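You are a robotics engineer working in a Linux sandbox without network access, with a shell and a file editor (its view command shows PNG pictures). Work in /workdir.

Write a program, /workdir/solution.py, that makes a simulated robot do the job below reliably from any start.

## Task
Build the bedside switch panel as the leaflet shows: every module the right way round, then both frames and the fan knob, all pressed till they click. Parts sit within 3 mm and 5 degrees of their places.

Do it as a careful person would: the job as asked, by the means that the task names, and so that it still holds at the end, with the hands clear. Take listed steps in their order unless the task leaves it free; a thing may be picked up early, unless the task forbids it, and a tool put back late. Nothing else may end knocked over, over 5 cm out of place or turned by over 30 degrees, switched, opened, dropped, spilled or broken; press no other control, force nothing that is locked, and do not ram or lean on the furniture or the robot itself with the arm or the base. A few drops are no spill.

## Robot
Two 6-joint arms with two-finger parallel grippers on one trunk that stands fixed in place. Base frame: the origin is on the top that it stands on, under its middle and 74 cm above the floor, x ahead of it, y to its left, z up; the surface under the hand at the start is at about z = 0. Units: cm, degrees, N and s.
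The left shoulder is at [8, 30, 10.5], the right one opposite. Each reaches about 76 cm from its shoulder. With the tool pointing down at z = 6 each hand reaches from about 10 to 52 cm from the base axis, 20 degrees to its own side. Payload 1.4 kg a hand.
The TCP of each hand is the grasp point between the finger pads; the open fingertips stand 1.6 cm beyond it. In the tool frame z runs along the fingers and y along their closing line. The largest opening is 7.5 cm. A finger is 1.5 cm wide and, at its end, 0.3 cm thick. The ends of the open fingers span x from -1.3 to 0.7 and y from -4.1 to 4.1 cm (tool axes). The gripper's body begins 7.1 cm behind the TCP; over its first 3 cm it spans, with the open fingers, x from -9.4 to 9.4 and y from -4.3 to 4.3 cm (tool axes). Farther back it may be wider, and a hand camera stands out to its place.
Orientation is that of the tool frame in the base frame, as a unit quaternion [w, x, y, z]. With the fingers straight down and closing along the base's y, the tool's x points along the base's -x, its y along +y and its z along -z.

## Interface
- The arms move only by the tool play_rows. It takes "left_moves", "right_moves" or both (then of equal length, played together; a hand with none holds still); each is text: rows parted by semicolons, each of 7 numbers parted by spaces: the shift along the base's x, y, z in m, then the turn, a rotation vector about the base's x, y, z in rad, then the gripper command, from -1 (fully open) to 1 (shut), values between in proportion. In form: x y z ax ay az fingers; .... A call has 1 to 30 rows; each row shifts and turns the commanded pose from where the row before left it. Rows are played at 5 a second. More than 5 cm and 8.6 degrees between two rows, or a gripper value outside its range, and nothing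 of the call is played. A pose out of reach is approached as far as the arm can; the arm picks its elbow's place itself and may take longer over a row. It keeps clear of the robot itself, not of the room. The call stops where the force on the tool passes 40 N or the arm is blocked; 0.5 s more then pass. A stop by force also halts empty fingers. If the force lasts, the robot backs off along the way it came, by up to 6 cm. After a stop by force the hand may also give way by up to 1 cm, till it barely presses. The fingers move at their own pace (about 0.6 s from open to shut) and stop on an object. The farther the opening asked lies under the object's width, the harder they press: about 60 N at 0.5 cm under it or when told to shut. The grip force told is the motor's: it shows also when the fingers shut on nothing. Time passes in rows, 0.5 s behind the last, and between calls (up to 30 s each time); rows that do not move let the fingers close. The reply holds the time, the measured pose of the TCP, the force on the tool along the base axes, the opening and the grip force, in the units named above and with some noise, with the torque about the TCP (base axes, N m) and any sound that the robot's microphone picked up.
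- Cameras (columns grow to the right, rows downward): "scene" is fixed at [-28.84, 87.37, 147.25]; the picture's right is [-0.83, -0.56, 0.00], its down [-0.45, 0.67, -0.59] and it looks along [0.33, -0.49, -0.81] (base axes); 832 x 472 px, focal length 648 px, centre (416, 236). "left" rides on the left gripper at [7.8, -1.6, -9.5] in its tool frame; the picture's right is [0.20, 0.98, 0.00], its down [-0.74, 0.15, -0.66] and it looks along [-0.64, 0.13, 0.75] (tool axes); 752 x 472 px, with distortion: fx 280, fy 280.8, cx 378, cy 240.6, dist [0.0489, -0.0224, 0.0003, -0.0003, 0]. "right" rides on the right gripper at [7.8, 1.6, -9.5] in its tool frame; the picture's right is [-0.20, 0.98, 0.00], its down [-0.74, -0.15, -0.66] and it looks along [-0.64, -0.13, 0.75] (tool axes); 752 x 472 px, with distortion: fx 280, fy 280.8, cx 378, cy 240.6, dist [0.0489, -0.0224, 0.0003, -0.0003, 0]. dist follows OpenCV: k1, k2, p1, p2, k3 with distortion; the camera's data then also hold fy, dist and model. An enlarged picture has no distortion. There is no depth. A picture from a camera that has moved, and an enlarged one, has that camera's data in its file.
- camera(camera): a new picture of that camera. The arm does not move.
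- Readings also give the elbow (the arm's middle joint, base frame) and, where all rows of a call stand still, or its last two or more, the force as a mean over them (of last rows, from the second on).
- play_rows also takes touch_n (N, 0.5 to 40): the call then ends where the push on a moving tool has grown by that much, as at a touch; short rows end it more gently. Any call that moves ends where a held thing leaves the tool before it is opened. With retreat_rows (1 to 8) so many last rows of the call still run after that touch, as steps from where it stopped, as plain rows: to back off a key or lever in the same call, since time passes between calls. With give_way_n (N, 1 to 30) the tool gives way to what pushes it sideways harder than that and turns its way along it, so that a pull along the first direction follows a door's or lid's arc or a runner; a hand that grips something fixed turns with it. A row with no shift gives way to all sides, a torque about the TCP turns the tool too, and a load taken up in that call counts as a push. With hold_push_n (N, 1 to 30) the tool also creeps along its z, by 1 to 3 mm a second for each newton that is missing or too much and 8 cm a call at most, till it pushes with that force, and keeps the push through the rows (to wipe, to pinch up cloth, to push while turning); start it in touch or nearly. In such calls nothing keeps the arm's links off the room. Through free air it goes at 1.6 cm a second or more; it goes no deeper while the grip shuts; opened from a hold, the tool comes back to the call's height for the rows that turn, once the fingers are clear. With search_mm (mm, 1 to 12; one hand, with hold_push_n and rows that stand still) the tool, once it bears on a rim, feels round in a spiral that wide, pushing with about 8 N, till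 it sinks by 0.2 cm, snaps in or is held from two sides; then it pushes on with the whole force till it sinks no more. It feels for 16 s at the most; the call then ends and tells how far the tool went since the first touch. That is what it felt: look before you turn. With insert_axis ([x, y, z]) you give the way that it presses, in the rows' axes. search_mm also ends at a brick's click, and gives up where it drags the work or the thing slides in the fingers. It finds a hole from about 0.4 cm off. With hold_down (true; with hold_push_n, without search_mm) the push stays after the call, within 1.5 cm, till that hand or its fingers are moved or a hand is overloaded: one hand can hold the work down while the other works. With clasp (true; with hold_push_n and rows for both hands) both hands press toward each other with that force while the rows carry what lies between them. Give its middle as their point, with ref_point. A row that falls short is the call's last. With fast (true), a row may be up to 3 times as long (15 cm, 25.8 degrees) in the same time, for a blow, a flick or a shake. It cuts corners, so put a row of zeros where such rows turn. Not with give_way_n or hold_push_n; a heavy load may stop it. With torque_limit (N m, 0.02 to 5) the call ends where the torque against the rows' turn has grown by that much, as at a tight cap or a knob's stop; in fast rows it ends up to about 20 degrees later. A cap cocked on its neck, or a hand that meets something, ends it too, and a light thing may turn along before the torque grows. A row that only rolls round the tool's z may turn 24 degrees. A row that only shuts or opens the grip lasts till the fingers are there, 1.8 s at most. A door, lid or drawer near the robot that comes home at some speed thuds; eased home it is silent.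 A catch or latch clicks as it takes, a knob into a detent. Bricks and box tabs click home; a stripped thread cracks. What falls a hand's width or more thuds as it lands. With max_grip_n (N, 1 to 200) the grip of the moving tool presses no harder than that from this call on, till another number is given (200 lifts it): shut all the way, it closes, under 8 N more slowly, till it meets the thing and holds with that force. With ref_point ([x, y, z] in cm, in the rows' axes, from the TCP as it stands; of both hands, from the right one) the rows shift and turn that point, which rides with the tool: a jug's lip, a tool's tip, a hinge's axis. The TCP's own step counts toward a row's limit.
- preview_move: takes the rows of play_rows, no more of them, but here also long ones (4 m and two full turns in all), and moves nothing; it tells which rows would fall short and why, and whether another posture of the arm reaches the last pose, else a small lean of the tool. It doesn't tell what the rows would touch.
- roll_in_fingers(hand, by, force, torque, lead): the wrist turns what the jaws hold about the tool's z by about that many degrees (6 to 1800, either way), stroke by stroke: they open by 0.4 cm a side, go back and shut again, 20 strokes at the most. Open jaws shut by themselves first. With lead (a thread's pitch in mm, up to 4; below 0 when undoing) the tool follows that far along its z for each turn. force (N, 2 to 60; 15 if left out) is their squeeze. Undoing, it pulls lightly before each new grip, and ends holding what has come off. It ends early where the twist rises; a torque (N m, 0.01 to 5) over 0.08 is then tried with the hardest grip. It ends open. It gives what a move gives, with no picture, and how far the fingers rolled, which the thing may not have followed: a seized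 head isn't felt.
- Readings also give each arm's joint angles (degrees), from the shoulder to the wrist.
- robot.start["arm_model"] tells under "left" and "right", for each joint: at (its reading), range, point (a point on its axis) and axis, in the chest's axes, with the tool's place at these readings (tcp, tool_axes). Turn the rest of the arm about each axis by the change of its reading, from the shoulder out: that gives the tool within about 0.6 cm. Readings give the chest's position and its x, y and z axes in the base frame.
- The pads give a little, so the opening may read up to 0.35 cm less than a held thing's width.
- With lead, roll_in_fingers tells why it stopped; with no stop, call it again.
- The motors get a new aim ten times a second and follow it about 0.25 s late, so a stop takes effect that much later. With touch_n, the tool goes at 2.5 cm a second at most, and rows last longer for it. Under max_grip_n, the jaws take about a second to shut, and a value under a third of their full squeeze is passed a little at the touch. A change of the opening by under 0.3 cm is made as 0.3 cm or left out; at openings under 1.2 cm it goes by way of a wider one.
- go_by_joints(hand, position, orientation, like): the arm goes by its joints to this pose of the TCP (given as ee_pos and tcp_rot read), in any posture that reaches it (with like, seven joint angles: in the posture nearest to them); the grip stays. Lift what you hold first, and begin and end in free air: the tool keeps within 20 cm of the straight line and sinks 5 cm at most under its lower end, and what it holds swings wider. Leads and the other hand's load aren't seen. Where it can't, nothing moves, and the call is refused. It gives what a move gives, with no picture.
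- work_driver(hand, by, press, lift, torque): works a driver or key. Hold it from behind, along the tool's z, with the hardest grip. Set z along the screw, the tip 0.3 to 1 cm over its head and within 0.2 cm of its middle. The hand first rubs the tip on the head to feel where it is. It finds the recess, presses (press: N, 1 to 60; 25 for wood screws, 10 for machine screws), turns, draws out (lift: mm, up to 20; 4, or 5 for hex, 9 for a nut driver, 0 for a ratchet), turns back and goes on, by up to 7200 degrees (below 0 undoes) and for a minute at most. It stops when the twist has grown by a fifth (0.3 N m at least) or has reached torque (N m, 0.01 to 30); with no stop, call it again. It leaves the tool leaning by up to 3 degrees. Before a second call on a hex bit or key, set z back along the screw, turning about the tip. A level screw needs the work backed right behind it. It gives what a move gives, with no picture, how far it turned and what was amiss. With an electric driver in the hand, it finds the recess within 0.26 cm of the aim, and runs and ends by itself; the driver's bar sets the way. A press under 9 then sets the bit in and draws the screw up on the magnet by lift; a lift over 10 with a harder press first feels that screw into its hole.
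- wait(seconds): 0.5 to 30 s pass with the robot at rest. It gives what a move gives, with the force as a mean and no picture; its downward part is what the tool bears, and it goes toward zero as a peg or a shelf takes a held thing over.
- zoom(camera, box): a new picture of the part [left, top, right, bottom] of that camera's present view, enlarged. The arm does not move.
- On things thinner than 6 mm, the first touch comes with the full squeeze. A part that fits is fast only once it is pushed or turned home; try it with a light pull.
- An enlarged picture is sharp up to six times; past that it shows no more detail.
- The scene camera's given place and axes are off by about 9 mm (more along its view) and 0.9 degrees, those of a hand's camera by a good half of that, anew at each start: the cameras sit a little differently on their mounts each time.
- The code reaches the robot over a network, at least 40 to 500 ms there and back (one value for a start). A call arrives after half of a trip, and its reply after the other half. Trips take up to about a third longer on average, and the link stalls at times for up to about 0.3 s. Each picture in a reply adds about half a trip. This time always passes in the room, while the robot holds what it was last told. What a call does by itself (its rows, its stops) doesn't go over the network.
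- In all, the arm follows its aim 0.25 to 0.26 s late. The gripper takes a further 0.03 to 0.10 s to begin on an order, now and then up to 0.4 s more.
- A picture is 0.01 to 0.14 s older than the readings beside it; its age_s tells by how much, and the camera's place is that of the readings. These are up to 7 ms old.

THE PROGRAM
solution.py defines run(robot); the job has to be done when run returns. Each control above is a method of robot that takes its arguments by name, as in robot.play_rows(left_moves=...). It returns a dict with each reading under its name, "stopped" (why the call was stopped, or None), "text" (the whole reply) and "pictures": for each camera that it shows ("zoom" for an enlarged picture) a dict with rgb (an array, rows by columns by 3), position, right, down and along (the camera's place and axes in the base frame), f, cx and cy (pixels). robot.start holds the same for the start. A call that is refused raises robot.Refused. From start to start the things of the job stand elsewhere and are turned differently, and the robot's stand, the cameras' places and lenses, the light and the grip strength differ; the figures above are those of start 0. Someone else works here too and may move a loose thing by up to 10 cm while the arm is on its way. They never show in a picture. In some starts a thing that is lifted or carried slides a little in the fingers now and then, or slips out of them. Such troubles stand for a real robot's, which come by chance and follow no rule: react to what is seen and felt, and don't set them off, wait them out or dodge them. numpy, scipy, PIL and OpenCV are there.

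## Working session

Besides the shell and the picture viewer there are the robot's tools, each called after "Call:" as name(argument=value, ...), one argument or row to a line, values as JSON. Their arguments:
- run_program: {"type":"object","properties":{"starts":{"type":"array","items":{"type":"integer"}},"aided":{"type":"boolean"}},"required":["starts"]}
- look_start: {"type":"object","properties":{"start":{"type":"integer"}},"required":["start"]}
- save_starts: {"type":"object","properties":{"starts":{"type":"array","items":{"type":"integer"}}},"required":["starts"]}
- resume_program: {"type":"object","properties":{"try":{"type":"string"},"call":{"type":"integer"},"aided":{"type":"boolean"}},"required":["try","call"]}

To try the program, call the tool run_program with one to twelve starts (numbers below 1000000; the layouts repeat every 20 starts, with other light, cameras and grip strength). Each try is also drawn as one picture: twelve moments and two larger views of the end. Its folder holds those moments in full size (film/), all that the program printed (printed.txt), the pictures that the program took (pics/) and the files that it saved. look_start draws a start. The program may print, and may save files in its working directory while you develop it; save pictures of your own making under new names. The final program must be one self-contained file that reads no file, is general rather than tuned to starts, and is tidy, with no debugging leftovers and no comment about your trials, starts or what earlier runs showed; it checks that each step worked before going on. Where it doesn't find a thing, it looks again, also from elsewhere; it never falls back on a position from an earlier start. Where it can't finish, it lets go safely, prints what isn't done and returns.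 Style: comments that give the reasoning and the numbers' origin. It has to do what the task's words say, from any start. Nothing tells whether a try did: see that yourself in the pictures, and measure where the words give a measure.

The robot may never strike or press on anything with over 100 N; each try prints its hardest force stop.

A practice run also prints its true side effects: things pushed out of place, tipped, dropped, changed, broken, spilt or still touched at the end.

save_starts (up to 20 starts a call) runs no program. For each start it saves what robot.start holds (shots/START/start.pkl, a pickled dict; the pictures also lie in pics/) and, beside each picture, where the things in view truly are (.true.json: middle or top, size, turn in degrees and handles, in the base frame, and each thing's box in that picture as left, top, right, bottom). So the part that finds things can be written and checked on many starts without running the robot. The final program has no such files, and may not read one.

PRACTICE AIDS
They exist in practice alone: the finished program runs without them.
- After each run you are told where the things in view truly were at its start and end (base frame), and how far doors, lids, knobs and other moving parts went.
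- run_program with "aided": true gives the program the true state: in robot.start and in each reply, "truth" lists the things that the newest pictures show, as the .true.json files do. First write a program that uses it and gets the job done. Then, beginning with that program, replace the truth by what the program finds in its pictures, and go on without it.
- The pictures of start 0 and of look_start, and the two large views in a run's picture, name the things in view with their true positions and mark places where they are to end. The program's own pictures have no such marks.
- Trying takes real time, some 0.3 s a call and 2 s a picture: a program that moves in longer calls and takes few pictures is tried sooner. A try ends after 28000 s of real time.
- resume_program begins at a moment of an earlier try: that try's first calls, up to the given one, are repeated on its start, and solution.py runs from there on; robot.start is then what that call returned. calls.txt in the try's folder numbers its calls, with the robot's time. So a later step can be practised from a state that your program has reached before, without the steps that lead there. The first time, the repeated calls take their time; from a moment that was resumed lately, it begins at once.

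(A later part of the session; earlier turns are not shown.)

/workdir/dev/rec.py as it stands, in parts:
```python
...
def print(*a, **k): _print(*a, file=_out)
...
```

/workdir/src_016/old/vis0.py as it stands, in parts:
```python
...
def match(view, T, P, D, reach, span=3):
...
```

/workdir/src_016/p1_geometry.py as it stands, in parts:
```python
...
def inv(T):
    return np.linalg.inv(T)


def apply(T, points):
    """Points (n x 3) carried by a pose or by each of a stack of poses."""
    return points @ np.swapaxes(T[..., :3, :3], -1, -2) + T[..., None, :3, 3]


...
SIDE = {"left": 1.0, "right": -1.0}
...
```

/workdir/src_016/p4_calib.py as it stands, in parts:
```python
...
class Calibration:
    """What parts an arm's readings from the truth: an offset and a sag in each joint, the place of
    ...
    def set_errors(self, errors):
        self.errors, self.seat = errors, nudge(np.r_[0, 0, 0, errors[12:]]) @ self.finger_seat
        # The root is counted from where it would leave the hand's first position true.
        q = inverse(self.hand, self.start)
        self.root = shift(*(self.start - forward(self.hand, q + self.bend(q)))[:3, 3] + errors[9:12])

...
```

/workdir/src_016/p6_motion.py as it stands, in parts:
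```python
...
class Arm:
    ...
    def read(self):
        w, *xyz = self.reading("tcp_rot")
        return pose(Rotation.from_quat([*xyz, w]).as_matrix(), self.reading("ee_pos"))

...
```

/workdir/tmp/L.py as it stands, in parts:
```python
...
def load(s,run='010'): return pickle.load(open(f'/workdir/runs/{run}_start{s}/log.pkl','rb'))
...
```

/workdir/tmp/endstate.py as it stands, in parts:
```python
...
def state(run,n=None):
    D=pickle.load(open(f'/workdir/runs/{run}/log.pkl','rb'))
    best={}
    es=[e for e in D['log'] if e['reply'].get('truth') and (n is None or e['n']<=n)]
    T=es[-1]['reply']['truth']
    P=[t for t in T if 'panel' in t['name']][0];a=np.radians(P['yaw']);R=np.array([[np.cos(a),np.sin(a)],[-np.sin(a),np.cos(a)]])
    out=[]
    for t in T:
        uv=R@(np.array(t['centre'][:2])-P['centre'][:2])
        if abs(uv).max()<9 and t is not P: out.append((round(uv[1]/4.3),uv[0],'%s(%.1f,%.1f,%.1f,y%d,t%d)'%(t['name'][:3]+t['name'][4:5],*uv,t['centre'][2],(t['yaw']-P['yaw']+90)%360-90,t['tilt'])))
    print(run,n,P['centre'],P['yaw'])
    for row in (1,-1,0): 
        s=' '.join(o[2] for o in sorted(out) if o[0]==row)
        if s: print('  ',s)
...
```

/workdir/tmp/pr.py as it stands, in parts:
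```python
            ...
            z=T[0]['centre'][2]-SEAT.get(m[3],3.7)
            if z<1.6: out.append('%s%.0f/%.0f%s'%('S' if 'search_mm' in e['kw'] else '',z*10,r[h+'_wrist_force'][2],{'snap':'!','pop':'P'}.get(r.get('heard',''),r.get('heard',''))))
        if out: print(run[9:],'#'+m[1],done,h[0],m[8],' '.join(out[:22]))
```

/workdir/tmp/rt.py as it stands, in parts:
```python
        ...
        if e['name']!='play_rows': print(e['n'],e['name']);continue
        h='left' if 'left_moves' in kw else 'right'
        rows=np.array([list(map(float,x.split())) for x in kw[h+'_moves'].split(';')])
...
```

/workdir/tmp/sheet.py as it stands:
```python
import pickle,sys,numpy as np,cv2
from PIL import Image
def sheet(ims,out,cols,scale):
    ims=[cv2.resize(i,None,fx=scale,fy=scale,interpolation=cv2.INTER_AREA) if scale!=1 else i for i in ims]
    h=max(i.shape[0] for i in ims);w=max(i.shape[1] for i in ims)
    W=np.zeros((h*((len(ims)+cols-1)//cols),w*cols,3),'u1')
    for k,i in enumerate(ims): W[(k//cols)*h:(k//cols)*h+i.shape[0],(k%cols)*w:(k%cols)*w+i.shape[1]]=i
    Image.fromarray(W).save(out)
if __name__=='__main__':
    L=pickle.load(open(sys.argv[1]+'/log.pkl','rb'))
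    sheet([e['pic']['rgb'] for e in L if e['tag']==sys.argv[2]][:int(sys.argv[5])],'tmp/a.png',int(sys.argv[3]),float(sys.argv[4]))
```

```bash
cd /workdir; cat tmp/L.py | head -40; cat src/p4*.py
```

```text
import glob,pickle,time,sys,os
for _f in sorted(glob.glob('/workdir/src/p[0-9]*.py')): exec(compile(open(_f).read(),_f,'exec'))
sys.path.insert(0,'/workdir/tmp')
from sheet import sheet
np.set_printoptions(precision=2, suppress=True, linewidth=200)
def draw(view,things,im=None,col=(0,255,0),z=1,others=None):
    if im is None: im=cv2.resize((255*(view.rgb/255.)**0.7).astype('u1'),None,fx=z,fy=z,interpolation=cv2.INTER_CUBIC)
    for t in things:
        i=edges_in_sight(view,t,[o for o in (things if others is None else others) if o is not t])
        for p in (view.project(apply(t.T,t.shape.points[i]))+.5)*z: cv2.circle(im,(int(p[0]),int(p[1])),1,col,-1)
    return im
STARTS=(0,1,3,7,9,10,13,14,15,16,17,18)
def load(s,run='010'): return pickle.load(open(f'/workdir/runs/{run}_start{s}/log.pkl','rb'))
def read_pose(r,h):
    q=r[h+'_tcp_rot'];return pose(Rotation.from_quat([*q[1:],q[0]]).as_matrix(),r[h+'_ee_pos'])
def mkviews(L,tags=('survey',)):
    V=[]
    for e in L:
        if e['tag'] in tags:
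            v=View(e['pic'],e['cam'],e['read'][e['cam']+'_grip_width']);v.truth=e['truth'];v.tag=e['tag'];v.read=e['read'];V.append(v)
    return V
def mkcal(L):
    return {h:Calibration(h,tool_pose((39.8,29.7*SIDE[h],11.5),0),inv(read_pose(e['read'],h))@View(e['pic'],h,0).told) for h in SIDE for e in [[e for e in L if e['cam']==h][0]]}
def setup(s,tags=('survey',)):
    L=load(s);V=mkviews(L,tags);C,M=pickle.load(open('/workdir/tmp/cal.pkl','rb'))[s]
    cal=mkcal(L)
    for h in SIDE: cal[h].finger_seat=C[h][0];cal[h].set_errors(C[h][1])
    for h in SIDE: cal[h].find_tone([v for v in mkviews(L) if v.hand==h])
    for v in V: v.white=cal[v.hand].white;v.mask_fingers(cal[v.hand].seat);v.T=cal[v.hand].camera(v.told)
    return V,cal,[Thing(sh,T,k) for sh,T,k in zip((PANEL,BOARD,BOARD),M,('panel','board','board'))]
def use(n): exec(open(f'/workdir/tmp/{n}.py').read().split('\nif __name__')[0],globals())

def loadrun(run):
    from PIL import Image
    D=pickle.load(open(f'/workdir/runs/{run}/log.pkl','rb'))
    class P(dict):
        def __missing__(s,k):
            if k=='rgb': return np.array(Image.open(s['file']).convert('RGB'))
            raise KeyError(k)
    files={}


# ---------------------------------------------------------------- where the hands truly are

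class Calibration:
    """What parts an arm's readings from the truth: an offset and a sag in each joint, the place of
    the arm's root, and the camera's seat on the hand."""

    # Spreads of the offsets (degrees), the sag (degrees per N m), the root (cm) and of the turn that
    # the fingers leave open in the seat (degrees). The robot's description has the hand up to 6 degrees
    # off but only some millimetres, so the large offsets are in the wrist.
    SPREAD = np.array([0.7, 0.6, 0.6, 3.0, 1.5, 3.0] + [0.1, 0.1, 0.3] + [0.3, 0.3, 0.5] + [0.3] * 3)

    def __init__(self, hand, start, told_seat):
        self.hand, self.start, self.told_seat, self.finger_seat = hand, start, told_seat, told_seat
        self.white, self.blur = None, None
        self.set_errors(np.zeros(len(self.SPREAD)))

    def set_errors(self, errors):
        self.errors, self.seat = errors, nudge(np.r_[0, 0, 0, errors[12:]]) @ self.finger_seat
        # The root is counted from where it would leave the hand's first position true.
        q = inverse(self.hand, self.start)
        self.root = shift(*(self.start - forward(self.hand, q + self.bend(q)))[:3, 3] + errors[9:12])

    def find_seat(self, views):
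        """Finds the camera's seat from where the open fingers stand in its pictures."""
        for view in views:
            view.T = self.told_seat
        guesses = [shift(x, y, z) for x, y, z in itertools.product((-0.4, 0.4), repeat=3)]
        slack = np.diag(np.square([0.6] * 3 + [0.001] * 3))
        found = max((fit(OPEN_FINGERS, T, views[:3], [], (0.8, 0.5, 0.3), slack) for T in guesses),
                    key=lambda found: found.score)
        found = fit(OPEN_FINGERS, found.T, views, [], (0.3, 0.2, 0.15), slack)
        self.finger_seat = inv(found.T) @ self.told_seat
        self.set_errors(self.errors)
        return found.score

    def find_tone(self, views):
        """Measures the camera's blur, and takes the table's colour, the bulk of the bright pixels, as its white."""
        self.blur = np.median([view.blur() for view in views])
        pixels = np.concatenate([view.image[::8, ::8].reshape(-1, 3) for view in views])
        blue = pixels[:, 2]
        self.white = np.median(pixels[(blue > np.percentile(blue, 75)) & (blue < np.percentile(blue, 97))], axis=0)

    def bend(self, q):
        return self.errors[:6] + np.r_[0, self.errors[6:9], 0, 0] * weight_torques(self.hand, q)

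    def true(self, read):
        """The true pose of the tool for a pose that is read."""
        q = inverse(self.hand, read)
        return self.root @ forward(self.hand, q + self.bend(q))

    def joints(self, T):
        """The joint angles that are read when the tool truly is at T."""
        q = inverse(self.hand, inv(self.root) @ T)
        return q - self.bend(q)

    def rough_joints(self, T):
        """The same without the sag: good to half a degree, and quick for many poses."""
        return inverse(self.hand, inv(self.root) @ T) - self.errors[:6]

    def camera(self, told):
        """The true pose of the camera for a pose that a picture tells."""
        return self.true(told @ inv(self.told_seat)) @ self.seat

    def prepare(self, view):
        view.sharpen(self.blur)
        view.mask_fingers(self.seat)
        view.T, view.white = self.camera(view.told), self.white
        return view


class Sighting:
    """A landmark as one view shows it: its pose from the camera, and a weight for that pose."""

    def __init__(self, view, landmark, found):
        self.view, self.landmark, self.seen = view, landmark, inv(view.T) @ found.T
        # Play in the joints leaves each view about 0.05 cm and 0.15 degrees off on its own.
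        lever = np.eye(6)
        lever[:3, 3:] = np.radians(np.cross(np.eye(3), inv(self.seen)[:3, 3]))
        play = lever @ np.diag(np.square([0.05] * 3 + [0.15] * 3)) @ lever.T
        values, vectors = np.linalg.eigh(inv(inv(found.information + 1e-6 * np.eye(6)) + play))
        self.weight = np.sqrt(np.abs(values))[:, None] * vectors.T


def adjust(calibrations, sightings):
    """Finds the arms' errors and the landmarks' places on the table that best explain all sightings.

    Gives each sighting's misfit, in units of its own spread.
    """
    landmarks = list(dict.fromkeys(sighting.landmark for sighting in sightings))
    places, size = [landmark.T for landmark in landmarks], len(Calibration.SPREAD)
    told = np.array([sighting.view.told for sighting in sightings])
    seen = np.array([sighting.seen for sighting in sightings])
    weights = np.array([sighting.weight for sighting in sightings])
    hands = np.array([sighting.view.hand for sighting in sightings])

    def misfits(x):
        cameras = told.copy()
        for calibration, errors in zip(calibrations, x[:2 * size].reshape(2, size)):
            calibration.set_errors(errors * Calibration.SPREAD)
            mine = hands == calibration.hand
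            cameras[mine] = calibration.camera(told[mine])
        for landmark, place, (ahead, left, turn) in zip(landmarks, places, x[2 * size:].reshape(-1, 3)):
            landmark.T = place @ shift(ahead, left) @ spin(Z, turn)
        gaps = gap(cameras @ seen, np.array([sighting.landmark.T for sighting in sightings]))
        return (weights @ gaps[..., None])[..., 0]

    def residuals(x):
        errors = misfits(x)
        # A sighting that is far off is a wrong one, and is given ever less say.
        errors /= (1 + (errors ** 2).sum(1, keepdims=True) / 16) ** 0.25
        return np.r_[errors.ravel(), x[:2 * size], x[2 * size:] / 10]

    start = np.concatenate([c.errors / Calibration.SPREAD for c in calibrations] + [np.zeros(3 * len(landmarks))])
    return np.linalg.norm(misfits(least_squares(residuals, start, ftol=1e-4).x), axis=1)


def level(T, z):
    """The pose T laid flat at height z."""
    return shift(*T[:2, 3], z) @ spin(Z, heading(T[:3, X]))


def best_fit(shape, poses, views, others, reaches, spreads):
    fits = [fit(shape, T, views, others, reaches, slack_of(T, *spreads)) for T in poses]
    return max(fits, key=lambda found: found.score * min(1, found.count / 60))


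def find_panel(view, hints):
    """The empty panel in one view whose camera may still be 2 cm and 6 degrees off."""
    reaches, spreads = (1.5, 1.0, 0.7, 0.5, 0.3, 0.2, 0.2), (2.0, 1.5, 5.0, 4.0)
    poses = search(PANEL, shift(z=PANEL_TOP), [view], ((10, -25), (50, 25)), np.arange(0, 360, 4.0), 0.25, 10)
    best = best_fit(PANEL, poses + hints, [view], [], reaches, spreads)
    # The slots repeat, so a fit can lock a pitch off, or half a turn.
    for _ in range(2):
        poses = [best.T @ spin(Z, turn) @ shift(step * PITCH, rise)
                 for turn in (0, 180) for step, rise in ((0, 0), (-1, 0), (1, 0), (0, -0.7), (0, 0.7))]
        best = max(best, best_fit(PANEL, poses, [view], [], reaches, spreads), key=lambda found: found.score)
    return best


def near(views, point, distance=40.0):
    return [view for view in views if np.linalg.norm(view.T[:3, 3] - point) < distance]


def find_board(views, hand, panel):
    """The board on one hand's side: roughly by its wood, then by its edges."""
    area = ((8, 0), (58, 52)) if hand == "left" else ((8, -52), (58, 0))
    mine = [view for view in views if view.hand == hand]
    wood = plan_view(mine, area, BOARD_TOP, 0.4, woodiness)
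    inside = np.mgrid[-10.9:11:0.2, -12.9:13:0.2, 0:1].reshape(3, -1).T
    flat = best_matches(wood, area, 0.4, inside, None, np.arange(-180, 0, 3.0), 1)[0]
    poses = [flat @ shift(x, y, BOARD_TOP) for x in (-0.6, 0, 0.6) for y in (-0.6, 0, 0.6)]
    found = best_fit(BOARD, poses, mine, [panel], (0.8, 0.5, 0.3, 0.3), (1.0, 0.05, 0.1, 2.0))
    return Thing(BOARD, level(found.T, BOARD_TOP), "board")


def calibrate(calibrations, views):
    """Calibrates both arms on the panel and the boards. Gives these, or None if the views disagree."""
    def settle(sightings):
        misfits = adjust(list(calibrations.values()), sightings)
        for view in views:
            view.T = calibrations[view.hand].camera(view.told)
        return misfits

    def sight(landmarks, reaches, spreads):
        fits = [(view, mark, fit(mark.shape, mark.T, [view], [other for other in landmarks if other is not mark],
                                 reaches, slack_of(mark.T, *spreads)))
                for mark in landmarks for view in near(views, mark.middle)]
        return [Sighting(view, mark, found) for view, mark, found in fits
                if found.count > 45 and found.score > (0.55 if mark.shape is PANEL else 0.45)]

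    for hand, calibration in calibrations.items():
        mine = [view for view in views if view.hand == hand]
        calibration.find_seat(mine)
        calibration.find_tone(mine)
        for view in mine:
            calibration.prepare(view)
    # Views of the panel are tried till each hand has one that leaves no doubt.
    first, best = {}, dict.fromkeys(SIDE, 0.55)
    for view in sorted(views, key=lambda view: np.hypot(*(view.T[:2, 3] - (15, 0)))):
        if best[view.hand] < 0.78:
            found = find_panel(view, [found.T for _, found in first.values()])
            if found.score > best[view.hand] and found.count > 170:
                first[view.hand], best[view.hand] = (view, found), found.score
    if len(first) < 2:
        return None
    panel = Thing(PANEL, level(first["left"][1].T, PANEL_TOP), "panel")
    settle([Sighting(view, panel, found) for view, found in first.values()])
    settle(sight([panel], (0.8, 0.6, 0.4, 0.3, 0.2), (0.7, 0.5, 1.5, 1.5)))
    landmarks = [panel] + [find_board(views, hand, panel) for hand in SIDE]
    settle(sight(landmarks, (0.5, 0.3, 0.2), (0.3, 0.2, 0.7, 0.7)))
    sightings = sight(landmarks, (0.3, 0.2), (0.2, 0.15, 0.5, 0.5))
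    misfits = settle(sightings)
    agreed = [s.view.hand for s, misfit in zip(sightings, misfits) if s.landmark is panel and misfit < 6]
    calibrate.info = misfits, agreed
    return landmarks if min(agreed.count(hand) for hand in SIDE) >= 3 else None
```

```bash
cd /workdir; cat > tmp/hold.py <<'EOF'
exec(open('/workdir/tmp/L.py').read())
import re
def cals(S):
    C={}
    for h in SIDE:
        start,told,seat,errors,*_=S['cal'][h];c=Calibration(h,start,told);c.finger_seat=seat;c.set_errors(errors);C[h]=c
    return C
if __name__=='__main__':
  rows=[]
  for run in sys.argv[1:]:
    D=pickle.load(open(f'/workdir/runs/{run}/log.pkl','rb'));L={e['n']:e for e in D['log']}
    st=[re.match(r'STEP #(\d+) t(\d+) (\w+) \((\w+)\) (\w+) (IN|via) (\S+) (\S+)',l) for l in open(f'/workdir/runs/{run}/dev.txt') if l.startswith('STEP #')]
    for m,nx in zip(st,[int(m[1]) for m in st[1:]]+[max(L)]):
        if m[6]!='IN' or m[3]=='frame': continue
        h=m[5];C=cals(D['states'][int(m[1])])[h]
        for n in range(int(m[1])+1,nx+1):
            e=L[n];th=e.get('things',[])
            if len(th)==2 and th[1][0]=='panel' and e['name']=='zoom':
                T=e['view']@inv(C.seat);G=inv(th[0][1])@T
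                tips=apply(G,np.array([(0.58,0,1.5),(-0.6,0,1.5)]))
                F=max([L[k]['reply'][h+'_wrist_force'][2] for k in range(n,min(n+22,nx)) if L[k]['name']=='play_rows'],default=0)
                rows.append((tips[:,2].min(),run[9:],m[1],m[3],h[0],m[8],tips[:,0].mean(),np.degrees(np.arctan2(G[0,2],-G[2,2])),F));break
  for r in sorted(rows)[:45]: print('%.2f %s #%s %s %s lean %s x %.2f  %.1f  F%.0f'%r)
  print(np.percentile([r[0] for r in rows],[5,25,50,75,95,100]),np.percentile([r[6] for r in rows],[0,5,50,95,100]))
EOF
export OMP_NUM_THREADS=1; python3 tmp/hold.py 016_start{1,2,3,4,5,6,7,9,12,13,15,17}
```

```text
-1.50 15 #560 lamp r lean 0 x -0.05  27.1  F10
-1.41 15 #532 lamp r lean 0 x -0.05  27.1  F14
-1.30 3 #265 privacy l lean -35 x -0.31  -35.0  F34
-1.28 3 #77 lamp l lean -10 x 0.12  -9.1  F31
-1.16 9 #38 regulator r lean 15 x -0.01  -14.6  F28
-1.15 5 #1243 lamp r lean 15 x -0.01  -14.4  F2
-1.14 7 #127 privacy r lean 5 x 0.02  -4.8  F34
-1.08 15 #308 lamp r lean -35 x -0.21  -34.9  F14
-1.02 3 #969 privacy l lean -5 x -0.25  -5.1  F2
-1.02 5 #238 lamp r lean 15 x -0.25  -15.9  F2
-1.01 5 #574 lamp r lean 15 x 0.06  -15.1  F2
-1.00 5 #686 lamp r lean 15 x 0.18  -14.5  F0
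-0.99 1 #93 lamp r lean 10 x 0.07  -10.3  F15
-0.98 5 #350 lamp r lean 15 x -0.00  -14.8  F1
-0.97 5 #1354 lamp r lean 15 x -0.24  -15.1  F2
-0.96 5 #1021 lamp r lean 15 x -0.17  -14.8  F2
-0.95 12 #315 lamp r lean -35 x -0.38  -34.7  F16
-0.94 5 #910 lamp r lean 15 x -0.04  -15.0  F2
-0.93 15 #277 privacy r lean -35 x 0.21  -34.7  F16
-0.93 6 #38 regulator r lean 5 x -0.02  -5.5  F11
-0.92 6 #273 socket l lean 5 x -0.15  5.8  F13
-0.92 12 #58 lamp l lean 15 x 0.25  15.4  F15
-0.91 12 #536 socket l lean 15 x -0.07  15.6  F18
-0.91 12 #445 service l lean 10 x -0.30  10.3  F11
-0.90 4 #299 socket l lean 10 x 0.12  10.5  F9
-0.90 5 #798 lamp r lean 15 x -0.06  -14.3  F2
-0.90 12 #487 charger l lean 5 x -0.07  5.3  F13
-0.90 2 #296 lamp r lean 5 x -0.05  -5.4  F12
-0.89 2 #58 lamp l lean 15 x 0.07  15.5  F14
-0.89 7 #863 privacy r lean 5 x 0.17  -4.6  F1
-0.89 13 #59 lamp l lean 15 x -0.25  -15.4  F13
-0.89 6 #95 privacy l lean 10 x -0.37  10.7  F17
-0.88 1 #38 regulator r lean 5 x 0.01  -5.8  F21
-0.88 3 #1430 privacy l lean -5 x 0.23  -5.6  F2
-0.88 5 #1132 lamp r lean 15 x -0.16  -15.1  F1
-0.87 3 #1199 privacy l lean -5 x -0.12  -4.7  F1
-0.87 5 #38 regulator r lean -15 x -0.06  -13.5  F21
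-0.87 7 #66 lamp r lean 10 x -0.10  -10.5  F14
-0.85 15 #400 charger l lean 5 x 0.03  5.7  F13
-0.85 3 #624 privacy l lean -5 x -0.21  -4.7  F1
-0.84 15 #75 regulator r lean -20 x -0.04  -22.8  F22
-0.83 17 #405 socket r lean 0 x -0.06  -1.2  F16
-0.83 2 #315 socket l lean 10 x 0.06  10.5  F17
-0.82 4 #108 privacy l lean 15 x 0.10  15.4  F13
-0.82 7 #1085 privacy r lean 5 x -0.04  -5.2  F1
[-1.12 -0.88 -0.74 -0.65 -0.53 -0.33] [-0.47 -0.28 -0.04  0.17  0.5 ]
```

```bash
cd /workdir; cat > tmp/ins2.py <<'EOF'
# part in panel frame per call, with estimate
exec(open('/workdir/tmp/hold.py').read().split("if __name__")[0])
run,name=sys.argv[1:3];a,b=map(int,sys.argv[3].split('-'))
D=pickle.load(open(f'/workdir/runs/{run}/log.pkl','rb'))
for e in D['log']:
    r=e['reply']
    if a<=e['n']<=b and e['name']=='play_rows':
        h='left' if 'left_moves' in e['kw'] else 'right'
        T=r['truth'];P=[t for t in T if 'panel' in t['name']]
        if not P: continue
        P=P[0];an=np.radians(P['yaw']);R=np.array([[np.cos(an),np.sin(an)],[-np.sin(an),np.cos(an)]])
        near_=[t for t in T if t is not P and 'board' not in t['name'] and np.linalg.norm(np.subtract(t['centre'],r[h+'_ee_pos'])[:2])<5.5]
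        near_.sort(key=lambda t:np.linalg.norm(np.subtract(t['centre'],r[h+'_ee_pos'])[:2]))
        F=np.array(r[h+'_wrist_force']);
        print(e['n'],'z%.2f'%r[h+'_ee_pos'][2],'F',np.r_[R@F[:2],F[2]].round(0),'w%.2f'%r[h+'_grip_width'],'S' if 'search_mm' in e['kw'] else '',r.get('heard',''),' '.join('%s(%.1f,%.1f,%.1f,y%d,t%d)'%(t['name'][:3],*R@(np.array(t['centre'][:2])-P['centre'][:2]),t['centre'][2],(t['yaw']-P['yaw']+90)%360-90,t['tilt']) for t in near_[:2]),'P',P['centre'][:2],P['tilt'])
EOF
python3 tmp/ins2.py 016_start5 lamp 68-100 | cut -c1-130;  python3 tmp/ins2.py 016_start13 pri 138-158 | cut -c1-130
```

```text
68 z8.46 F [0. 1. 1.] w4.40   lam(-3.4,4.3,6.1,y0,t0) fan(0.1,4.3,4.2,y0,t0) P [33.3, -1.3] 0
69 z7.47 F [3. 2. 4.] w4.40   lam(-3.3,4.3,5.1,y0,t0) fan(0.1,4.3,4.2,y0,t0) P [33.3, -1.3] 0
70 z6.69 F [1. 2. 7.] w4.40   lam(-3.3,4.4,4.4,y0,t0) fan(0.1,4.3,4.2,y0,t0) P [33.3, -1.3] 0
71 z6.62 F [-3. -2.  6.] w4.40   lam(-3.3,4.4,4.3,y0,t0) fan(0.1,4.3,4.2,y0,t0) P [33.3, -1.3] 0
72 z6.57 F [ 0. -0. 13.] w4.40   lam(-3.3,4.4,4.3,y0,t0) fan(0.1,4.3,4.2,y0,t0) P [33.3, -1.3] 0
73 z6.48 F [ 0.  0. 16.] w4.40   lam(-3.3,4.4,4.3,y0,t0) fan(0.1,4.3,4.2,y0,t0) P [33.3, -1.3] 0
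74 z6.66 F [-1. -2.  0.] w4.40   lam(-3.3,4.4,4.3,y0,t0) fan(0.1,4.3,4.2,y0,t0) P [33.3, -1.3] 0
75 z6.54 F [-4. -5.  7.] w4.40 S  lam(-3.3,4.4,4.3,y0,t1) fan(0.1,4.3,4.2,y0,t0) P [33.3, -1.3] 0
76 z8.66 F [-2. -2. -1.] w4.40   lam(-3.0,4.4,6.3,y0,t1) fan(0.1,4.3,4.2,y0,t0) P [33.3, -1.3] 0
77 z10.00 F [-2. -3. -2.] w4.40   lam(-2.7,4.8,7.7,y0,t1) fan(0.1,4.3,4.2,y0,t0) P [33.3, -1.3] 0
78 z9.82 F [4. 2. 1.] w4.40   lam(-3.0,4.2,7.4,y0,t1) fan(0.1,4.3,4.2,y0,t0) P [33.3, -1.3] 0
80 z9.27 F [2. 1. 1.] w4.40   lam(-3.6,4.3,6.9,y0,t0) fan(0.1,4.3,4.2,y0,t0) P [33.3, -1.3] 0
81 z9.21 F [-1. -1. -0.] w4.40   lam(-3.5,4.4,6.9,y0,t1) fan(0.1,4.3,4.2,y0,t0) P [33.3, -1.3] 0
82 z7.74 F [ 1. -0.  1.] w4.40   lam(-3.4,4.3,5.4,y0,t1) fan(0.1,4.3,4.2,y0,t0) P [33.3, -1.3] 0
83 z6.72 F [-0.  1.  5.] w4.40   lam(-3.3,4.4,4.4,y0,t1) fan(0.1,4.3,4.2,y0,t0) P [33.3, -1.3] 0
84 z6.66 F [0. 1. 7.] w4.40   lam(-3.3,4.4,4.4,y0,t0) fan(0.1,4.3,4.2,y0,t0) P [33.3, -1.3] 0
85 z6.58 F [ 1.  1. 11.] w4.40   lam(-3.3,4.4,4.3,y0,t0) fan(0.1,4.3,4.2,y0,t0) P [33.3, -1.3] 0
86 z6.51 F [ 1.  1. 16.] w4.40   lam(-3.3,4.4,4.3,y0,t0) fan(0.1,4.3,4.2,y0,t0) P [33.3, -1.3] 0
87 z6.39 F [-1. -2. 18.] w4.40   lam(-3.3,4.4,4.3,y0,t1) fan(0.1,4.3,4.2,y0,t0) P [33.3, -1.3] 0
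88 z6.23 F [-2. -1. 24.] w4.40   lam(-3.3,4.4,4.3,y0,t1) fan(0.1,4.3,4.2,y0,t0) P [33.3, -1.3] 0
89 z5.86 F [-1. -0. 25.] w4.40   lam(-3.3,4.4,4.2,y0,t0) fan(0.1,4.3,4.2,y0,t0) P [33.3, -1.3] 0
90 z5.31 F [-1. -1. 27.] w4.40   lam(-3.3,4.4,3.9,y0,t0) fan(0.1,4.3,4.2,y0,t0) P [33.3, -1.3] 0
91 z6.17 F [ 0. -1.  4.] w4.40   lam(-3.3,4.4,3.9,y0,t1) fan(0.1,4.3,4.2,y0,t0) P [33.3, -1.3] 0
92 z5.73 F [1. 1. 0.] w5.10   lam(-3.3,4.4,3.9,y0,t1) fan(0.1,4.3,4.2,y0,t0) P [33.3, -1.3] 0
93 z5.70 F [1. 0. 2.] w4.47   lam(-3.3,4.3,3.9,y0,t1) fan(0.1,4.2,4.2,y0,t0) P [33.4, -1.3] 0
94 z5.67 F [-4. -3.  2.] w4.47   lam(-3.3,4.3,3.9,y0,t0) fan(0.1,4.2,4.2,y0,t0) P [33.4, -1.3] 0
95 z5.62 F [-2. -2.  7.] w4.47   lam(-3.3,4.3,3.9,y0,t0) fan(0.1,4.2,4.2,y0,t0) P [33.4, -1.3] 0
96 z5.58 F [-1. -0. 12.] w4.47   lam(-3.3,4.3,3.9,y0,t0) fan(0.1,4.2,4.2,y0,t0) P [33.4, -1.3] 0
97 z5.50 F [-1. -1. 16.] w4.47   lam(-3.3,4.3,3.9,y0,t0) fan(0.1,4.2,4.2,y0,t0) P [33.4, -1.3] 0
98 z5.43 F [-0.  0. 21.] w4.47  pop lam(-3.3,4.3,3.9,y0,t0) fan(0.1,4.2,4.2,y0,t0) P [33.4, -1.3] 0
99 z5.27 F [-1. -1. 24.] w4.47   lam(-3.3,4.3,3.9,y0,t0) fan(0.1,4.2,4.2,y0,t0) P [33.4, -1.3] 0
100 z4.91 F [-1. -0. 28.] w4.47   lam(-3.3,4.3,3.9,y0,t0) fan(0.1,4.2,4.2,y0,t0) P [33.4, -1.3] 0
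138 z8.36 F [ 0. -1. -0.] w4.41   pri(3.2,4.4,6.7,y0,t5) fan(0.1,4.3,4.2,y0,t0) P [23.1, -5.7] 0
139 z7.47 F [4. 1. 6.] w4.41   pri(3.2,4.4,5.8,y0,t4) fan(0.1,4.3,4.2,y0,t0) P [23.1, -5.7] 0
140 z7.37 F [ 6. -1. 14.] w4.41   pri(3.2,4.4,5.8,y0,t3) fan(0.1,4.3,4.2,y0,t0) P [23.1, -5.7] 0
141 z7.13 F [-3. -1.  2.] w4.41   pri(3.3,4.3,5.5,y0,t5) fan(0.1,4.3,4.2,y0,t0) P [23.1, -5.7] 0
142 z6.39 F [-2. -2.  8.] w4.41   pri(3.3,4.3,4.8,y0,t5) fan(0.1,4.3,4.2,y0,t0) P [23.1, -5.7] 0
143 z6.30 F [ 2. -0. 15.] w4.41   pri(3.3,4.3,4.7,y0,t5) fan(0.1,4.3,4.2,y0,t0) P [23.1, -5.7] 0
144 z6.38 F [2. 2. 2.] w4.41   pri(3.3,4.3,4.7,y0,t4) fan(0.1,4.3,4.2,y0,t0) P [23.1, -5.7] 0
145 z5.68 F [-1.  1.  0.] w4.41 S  pri(3.4,4.3,4.0,y0,t2) fan(0.1,4.3,4.2,y0,t0) P [23.1, -5.7] 0
146 z5.71 F [3. 1. 2.] w4.41  pop pri(3.3,4.3,4.0,y0,t2) fan(-0.0,4.3,4.2,y0,t0) P [23.1, -5.7] 0
147 z5.66 F [ 3. -1.  8.] w4.39  snap pri(3.3,4.3,4.0,y0,t3) fan(-0.0,4.3,4.2,y0,t0) P [23.1, -5.7] 0
148 z5.71 F [ 4. -0.  2.] w4.39   pri(3.3,4.3,4.0,y0,t3) fan(-0.0,4.3,4.2,y0,t0) P [23.1, -5.7] 0
149 z9.33 F [-0.  1. -1.] w5.60   pri(3.3,4.3,4.0,y0,t2) fan(-0.0,4.3,4.2,y0,t0) P [23.1, -5.7] 0
150 z9.85 F [ 0. -0.  0.] w5.60   pri(3.3,4.3,4.0,y0,t2) fan(-0.0,4.3,4.2,y0,t0) P [23.1, -5.7] 0
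151 z6.40 F [-0. -1.  2.] w5.60   lam(-6.6,19.4,1.8,y174,t86) P [23.1, -5.7] 0
153 z5.06 F [-1. -1.  1.] w5.60   lam(-6.6,19.4,1.8,y174,t86) P [23.1, -5.7] 0
154 z1.66 F [-1. -3.  0.] w5.60   lam(-6.6,19.4,1.8,y174,t86) P [23.1, -5.7] 0
155 z1.68 F [-0. -1.  0.] w4.41   lam(-6.6,19.4,1.9,y175,t86) P [23.1, -5.7] 0
156 z5.71 F [-1. -1. -1.] w4.41   lam(-6.4,19.6,5.9,y179,t86) P [23.1, -5.7] 0
157 z9.51 F [ 0. -1. -2.] w4.41   lam(-6.5,29.4,6.9,y68,t1) P [23.1, -5.7] 0
```

```bash
cd /workdir; python3 - <<'EOF'
import pickle,collections
c=collections.Counter()
for s in (1,2,3,4,5,6,7,9,12,13,15,17):
    D=pickle.load(open(f'/workdir/runs/016_start{s}/log.pkl','rb'))
    for e in D['log']:
        if e['reply'].get('heard'): c[e['reply']['heard']]+=1
print(c)
EOF
sed -n 1,95p runs/016_start12/dev.txt | grep -v "  off" | cut -c1-190
```

```text
Counter({'snap': 85, 'pop': 5, 'thud': 1})
CALIB True 22 [6, 6] [3.49 3.07 2.93 2.6 ]
SURVEY #38 ['left', 'right'] False 15s panel [36.08 -1.06] -81.3 missing ['knob']
    so0.76(34,23,t0) bl0.74(32,17,t87) pr0.66(28,23,t86) ch0.64(23,33,t86) la0.63(24,16,t86) la0.62(34,31,t0) fr0.62(43,24,t0) la0.56(32,-18,t86) fr0.56(44,-26,t0) re0.55(34,-28,t2) se0.54(2
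STEP #38 t44 regulator (regulator) right IN -10 -10 w4.5 sure [ 33.82 -28.45   3.11] [40.33 -0.4   5.27] c1.1
  #40 again 0.73 81 [-0.05  0.01 -0.2   0.67  0.28  0.01]
  #46 hand 0.81 72 [ 0.05  0.16  0.07  0.38 -0.16 -0.79]
  #46 panel 0.92 215 [ 0.06 -0.11  0.08 -0.06  0.13 -0.03] [0.77 0.74]
    #55 t88 right=3 p [40.04, -0.96, 5.65] F [1.0, 0.7, 15.6] w 4.4 57.5  heard: snap
STEP #58 t93 lamp (lamp) left IN 15 15 w4.5 sure [34.   30.57  2.23] [39.72  2.81  5.27] c1.2
  #61 again 0.91 69 [ 0.05 -0.21  0.17 -0.21  0.67  0.32]
  #67 hand 0.86 67 [-0.07 -0.02  0.28 -0.25  0.06 -0.01]
  #67 panel 0.93 221 [-0.01  0.12  0.11 -0.07 -0.19  0.01] [0.59 0.62]
    #74 t123 left_=5 hold_=10 searc=4 p [40.46, 4.01, 6.38] F [-0.6, -0.1, -0.9] w 4.4 58.1 row 5 (left): it sank and bears again, or is held from two s ince the first touch: [-0.08, 0.12, -
    #78 t129 left_=3 p [40.39, 3.99, 5.55] F [-0.1, 0.5, 14.9] w 4.4 57.8  heard: snap
STEP #81 t134 lamp (lamp) right via 51 -35 w4.5 sure [24.12 16.1   1.82] [14.8  16.4   3.24] c4.7
  #84 again 0.91 66 [ 0.29  0.05 -0.72  0.13 10.98 -0.94]
STEP #84 t145 lamp (lamp) right IN 45 -30 w4.5 sure [24.44 16.7   1.75] [39.5   5.04  5.27] c3.8
  #86 again 0.76 77 [ 0.13  0.15  0.71  0.67 -5.21 -0.17]
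    #94 t166 left_=3 p [32.62, 27.17, 17.05] F [-1.8, 0.7, -0.8] w 7.48 0.1  s far as the arm can: row 2 (row 2: joint 4 at its end (1 is at the shoulder); short by 1.1 
SURVEY #110 ['left'] True 9s panel [36.   -0.97] -81.5 missing ['knob']
    la0.56(32,-18,t86) fr0.56(44,-26,t0) se0.54(24,-25,t86) la0.50(28,-31,t86) bl0.75(32,17,t86) so0.75(34,23,t0) pr0.64(28,23,t87) ch0.63(23,33,t86) la0.59(24,16,t86) fr0.55(43,24,t0)
STEP #110 t181 lamp (lamp) left via -36 50 w4.5 ? [24.07 16.13  1.89] [19.6  10.    3.24] c4.6
  #112 again 0.90 91 [ 0.09  0.23 -0.18  0.23 -0.25 -0.01]
  #118 hand 0.96 58 [ 0.02  0.02 -0.02  0.09 -0.13  0.01]
STEP #121 t220 lamp (lamp) left IN 10 10 w4.5 ? [19.59 10.02  1.62] [39.42  5.17  5.27] c1.1
  #123 again 0.91 83 [-0.13 -0.03 -0.05 -0.27  0.15 -0.06]
  #129 hand 0.88 61 [-0.01  0.02  0.13 -0.1   0.25 -0.  ]
  #129 panel 0.91 230 [ 0.06  0.15  0.1   0.05 -0.17  0.33] [0.66 0.64]
    #134 t246 left_=5 hold_=10 searc=4 p [40.08, 6.62, 6.46] F [0.3, 0.0, -0.9] w 4.4 58.3 row 5 (left): it sank and bears again, or is held from two s ince the first touch: [-0.08, 0.06, -1
    #138 t251 left_=3 p [39.91, 6.4, 5.79] F [0.2, 0.4, 14.1] w 4.4 58.1  heard: snap
STEP #141 t256 privacy (privacy) left via 28 29 w4.5 ? [27.84 23.15  1.88] [25.2  14.18  1.93] c7.6
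  #143 again 0.84 92 [ 0.03  0.04  0.12 -0.93  0.56  0.31]
  #149 hand 0.85 69 [-0.13  0.01 -0.2   0.02  0.23  0.19]
STEP #152 t278 privacy (privacy) right via 51 -35 w4.5 ? [25.43 15.77  1.82] [21.2   5.    3.24] c4.4
  #155 again 0.74 86 [-0.03  0.14 -0.78 -0.38 -0.65 -0.31]
SURVEY #174 ['left'] True 8s panel [36. -1.] -81.5 missing []
    la0.56(32,-18,t86) fr0.56(44,-26,t0) se0.54(24,-25,t86) la0.50(28,-31,t86) bl0.72(32,17,t86) ch0.63(23,33,t86) so0.62(35,32,t0) fr0.62(43,24,t0) pr0.58(26,16,t86) kn0.43(48,17,t44)
STEP #174 t309 privacy (privacy) right via 51 -35 w4.5 ? [25.59 15.68  1.9 ] [21.2   5.    3.24] c4.3
  #177 again 0.74 86 [ 0.11 -0.   -0.91 -1.02 -0.98 -0.28]
    #181 t333 left_=3 p [31.14, 29.84, 16.83] F [-2.0, -0.3, -1.2] w 7.51 0.0  s far as the arm can: row 1 (row 1: joint 4 at its end (1 is at the shoulder); short by 1.1 
SURVEY #197 ['left'] True 8s panel [35.99 -0.99] -81.5 missing ['knob']
    la0.56(32,-18,t86) fr0.56(44,-26,t0) se0.54(24,-25,t86) la0.50(28,-31,t86) bl0.72(32,17,t86) ch0.64(23,33,t86) so0.63(35,32,t0) fr0.57(43,24,t0) pr0.44(26,16,t86)
STEP #197 t350 privacy (privacy) right via 51 -35 w4.5 ? [25.59 15.67  1.92] [21.2   5.    3.24] c4.3
  #200 again 0.73 86 [ 0.04 -0.02 -0.9  -1.15 -0.75 -0.33]
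SURVEY #219 ['left'] True 15s panel [35.99 -0.97] -81.5 missing ['privacy', 'knob']
    la0.56(32,-18,t86) fr0.56(44,-26,t0) se0.54(24,-25,t86) la0.50(28,-31,t86) bl0.72(32,17,t86) so0.69(35,32,t0) ch0.65(23,33,t86) fr0.62(43,24,t0)
STEP privacy none
SURVEY #256 ['left', 'right'] True 12s panel [35.99 -1.03] -81.4 missing []
    bl0.73(32,17,t87) ch0.65(23,33,t86) so0.63(35,32,t1) fr0.62(43,24,t0) la0.56(32,-18,t86) fr0.54(44,-26,t0) la0.53(28,-31,t86) se0.52(24,-25,t86) kn0.51(21,-17,t21) pr0.33(26,16,t86)
STEP #256 t449 privacy (privacy) right via 46 -40 w4.5 ? [25.6  15.7   1.88] [21.8  -5.    3.24] c4.3
  #258 again 0.88 78 [-0.4  -0.27 -0.14 -0.23  0.61 -0.4 ]
STEP #258 t468 privacy (privacy) right IN 52 -35 w4.5 sure [25.32 15.87  2.29] [40.74 -3.68  5.27] c3.6
  #260 again 0.88 77 [ 0.01 -0.06  0.07  0.09 -0.62 -0.21]
SURVEY #283 ['left'] True 4s panel [35.98 -0.99] -81.5 missing []
    la0.56(32,-18,t86) fr0.54(44,-26,t0) la0.53(28,-31,t86) se0.52(24,-25,t86) kn0.51(21,-17,t21) bl0.73(32,17,t86) so0.66(35,32,t0) ch0.63(23,33,t86) fr0.60(43,24,t0) pr0.33(26,16,t86)
STEP #283 t500 privacy (privacy) right via 46 -40 w4.5 ? [25.58 15.67  1.91] [21.6  -4.8   3.24] c4.3
  #286 again 0.89 79 [-0.39 -0.26 -0.12 -0.23  0.51 -0.52]
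STEP #286 t513 privacy (privacy) right via 47 -40 w4.5 sure [25.31 15.82  2.3 ] [21.6  -4.8   3.24] c4.2
  #288 again 0.89 80 [ 0.03 -0.03 -0.01  0.12 -0.13 -0.22]
  #295 hand 0.96 41 [-0.17 -0.04 -0.61  0.04  0.3  -0.01]
STEP #297 t532 privacy (privacy) right IN -5 -5 w4.5 sure [21.53 -4.85  1.62] [40.73 -3.66  5.27] c0.8
  #299 again 0.81 80 [ 0.06 -0.05  0.15 -0.18 -0.09  0.19]
  #305 hand 0.92 66 [ 0.1   0.16  0.06  0.66 -0.24 -0.58]
  #305 panel 0.88 138 [ 0.21  0.02  0.03 -0.28  0.13 -0.07] [0.47 0.61]
    #312 t557 right=3 p [40.65, -4.26, 5.83] F [-1.5, -0.3, 13.4] w 4.4 57.7  heard: snap
STEP #315 t562 lamp (lamp) right IN 51 -35 w4.5 sure [ 27.79 -31.31   1.93] [41.11 -6.07  5.27] c3.7
  #317 again 0.90 79 [-0.15  0.03  0.15  0.8   0.44 -0.39]
  #323 hand 0.97 25 [ 0.25  0.   -0.06 -0.01 -0.    0.03]
  #323 panel 0.87 121 [-0.06 -0.13 -0.01 -0.56  0.75  0.2 ] [0.65 0.6 ]
    #330 t606 right=5 hold_=10 searc=4 p [41.45, -6.86, 7.53] F [-4.4, -1.7, 8.2] w 4.4 57.6  ince the first touch: [0.06, -0.43, -0.01]
  #335 hand 0.97 24 [-0.23  0.    0.   -0.01  0.    0.06]
  #335 panel 0.90 102 [-0.    0.02 -0.02 -0.51  0.62  0.03] [0.61 0.57]
```

```bash
cd /workdir; cat tmp/pic.py tmp/show.py; sed -n 40,60p tmp/L.py; python3 tmp/rt.py 016_start12 152-158 | cut -c1-220
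```

```text
exec(open('/workdir/tmp/L.py').read())
from PIL import Image
ims=[]
for a in sys.argv[1:]:
    if not a.isdigit(): D=loadrun(a);continue
    e=[e for e in D['log'] if e['n']==int(a)][0]
    ims.append((255*(list(e['reply']['pictures'].values())[0]['rgb']/255.)**.6).astype('u1'))
w,h=752,472;cols=2 if len(ims)<5 else 3;c=Image.new('RGB',(cols*w,-(-len(ims)//cols)*h))
for i,x in enumerate(ims): c.paste(Image.fromarray(x),(i%cols*w,i//cols*h))
(c if cols==2 else c.resize((c.width*2//3,c.height*2//3),Image.LANCZOS)).save('/workdir/tmp/a.png')
exec(open('/workdir/tmp/L.py').read())
SH={'socket':SOCKET,'regulator':REGULATOR,'frame':FRAME,'knob':KNOB,'panel':PANEL}
def logview(e):
    pic=list(e['reply']['pictures'].values())[0];h=e['kw']['camera']
    v=View(pic,h,e['read'][h+'_grip_width']);v.T=e.get('view',v.T);return v
if __name__=='__main__':
    D=loadrun(sys.argv[1]);ims=[]
    for e in D['log']:
        if e['n'] in map(int,sys.argv[3:]):
            v=logview(e);im=draw(v,[Thing(SH.get(k,SINGLE),T) for k,T in e.get('things',[])] if sys.argv[2]=='1' else [])
            cv2.putText(im,str(e['n']),(5,20),0,.7,(255,255,0),2);ims.append(im)
    if len(ims)%2: ims.append(0*ims[0])
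    cv2.imwrite('/workdir/tmp/a.png',np.concatenate([np.concatenate(ims[i:i+2],1) for i in range(0,len(ims),2)])[...,::-1])
    files={}
    for f in sorted(glob.glob(f'/workdir/runs/{run}/pics/*.png'),key=lambda f:int(os.path.basename(f).split('_')[0])):
        n,c=os.path.basename(f)[:-4].split('_')
        if int(n)>0: files.setdefault(c,[]).append(f)
    for e in D['log']:
        for c,p in list((e['reply'].get('pictures') or {}).items()):
            e['reply']['pictures'][c]=P(p,file=files[c].pop(0))
    assert not any(files.values()),{c:len(f) for c,f in files.items()}
    return D
152 dz4.3 - p 25.74,15.40,6.24 F -0.7,-0.6,-0.4 w5.59   | priva 25.6,15.6,1.8 y89 t86 | switc 36.0,-1.1,2.1 y-82 t0
153 dz10.7 - p 24.24,33.80,17.16 F -0.3,0.0,0.4 w5.59   | charg 22.6,33.1,1.8 y-169 t86
154 dz-11.3 - p 26.45,13.52,6.48 F -0.1,0.6,0.2 w5.59   | priva 25.6,15.6,1.8 y89 t86
155 zoom
156 dz10.5 - p 23.63,-34.55,16.69 F 0.4,0.2,-1.7 w5.59   | 
157 dz-0.4 - p 30.04,31.82,16.61 F -1.9,-0.1,0.1 w7.51   | 
158 camera
```

```bash
cd /workdir; export OMP_NUM_THREADS=1; python3 tmp/show.py 016_start12 1 155 258 84 86
```

```text
(no output)
```

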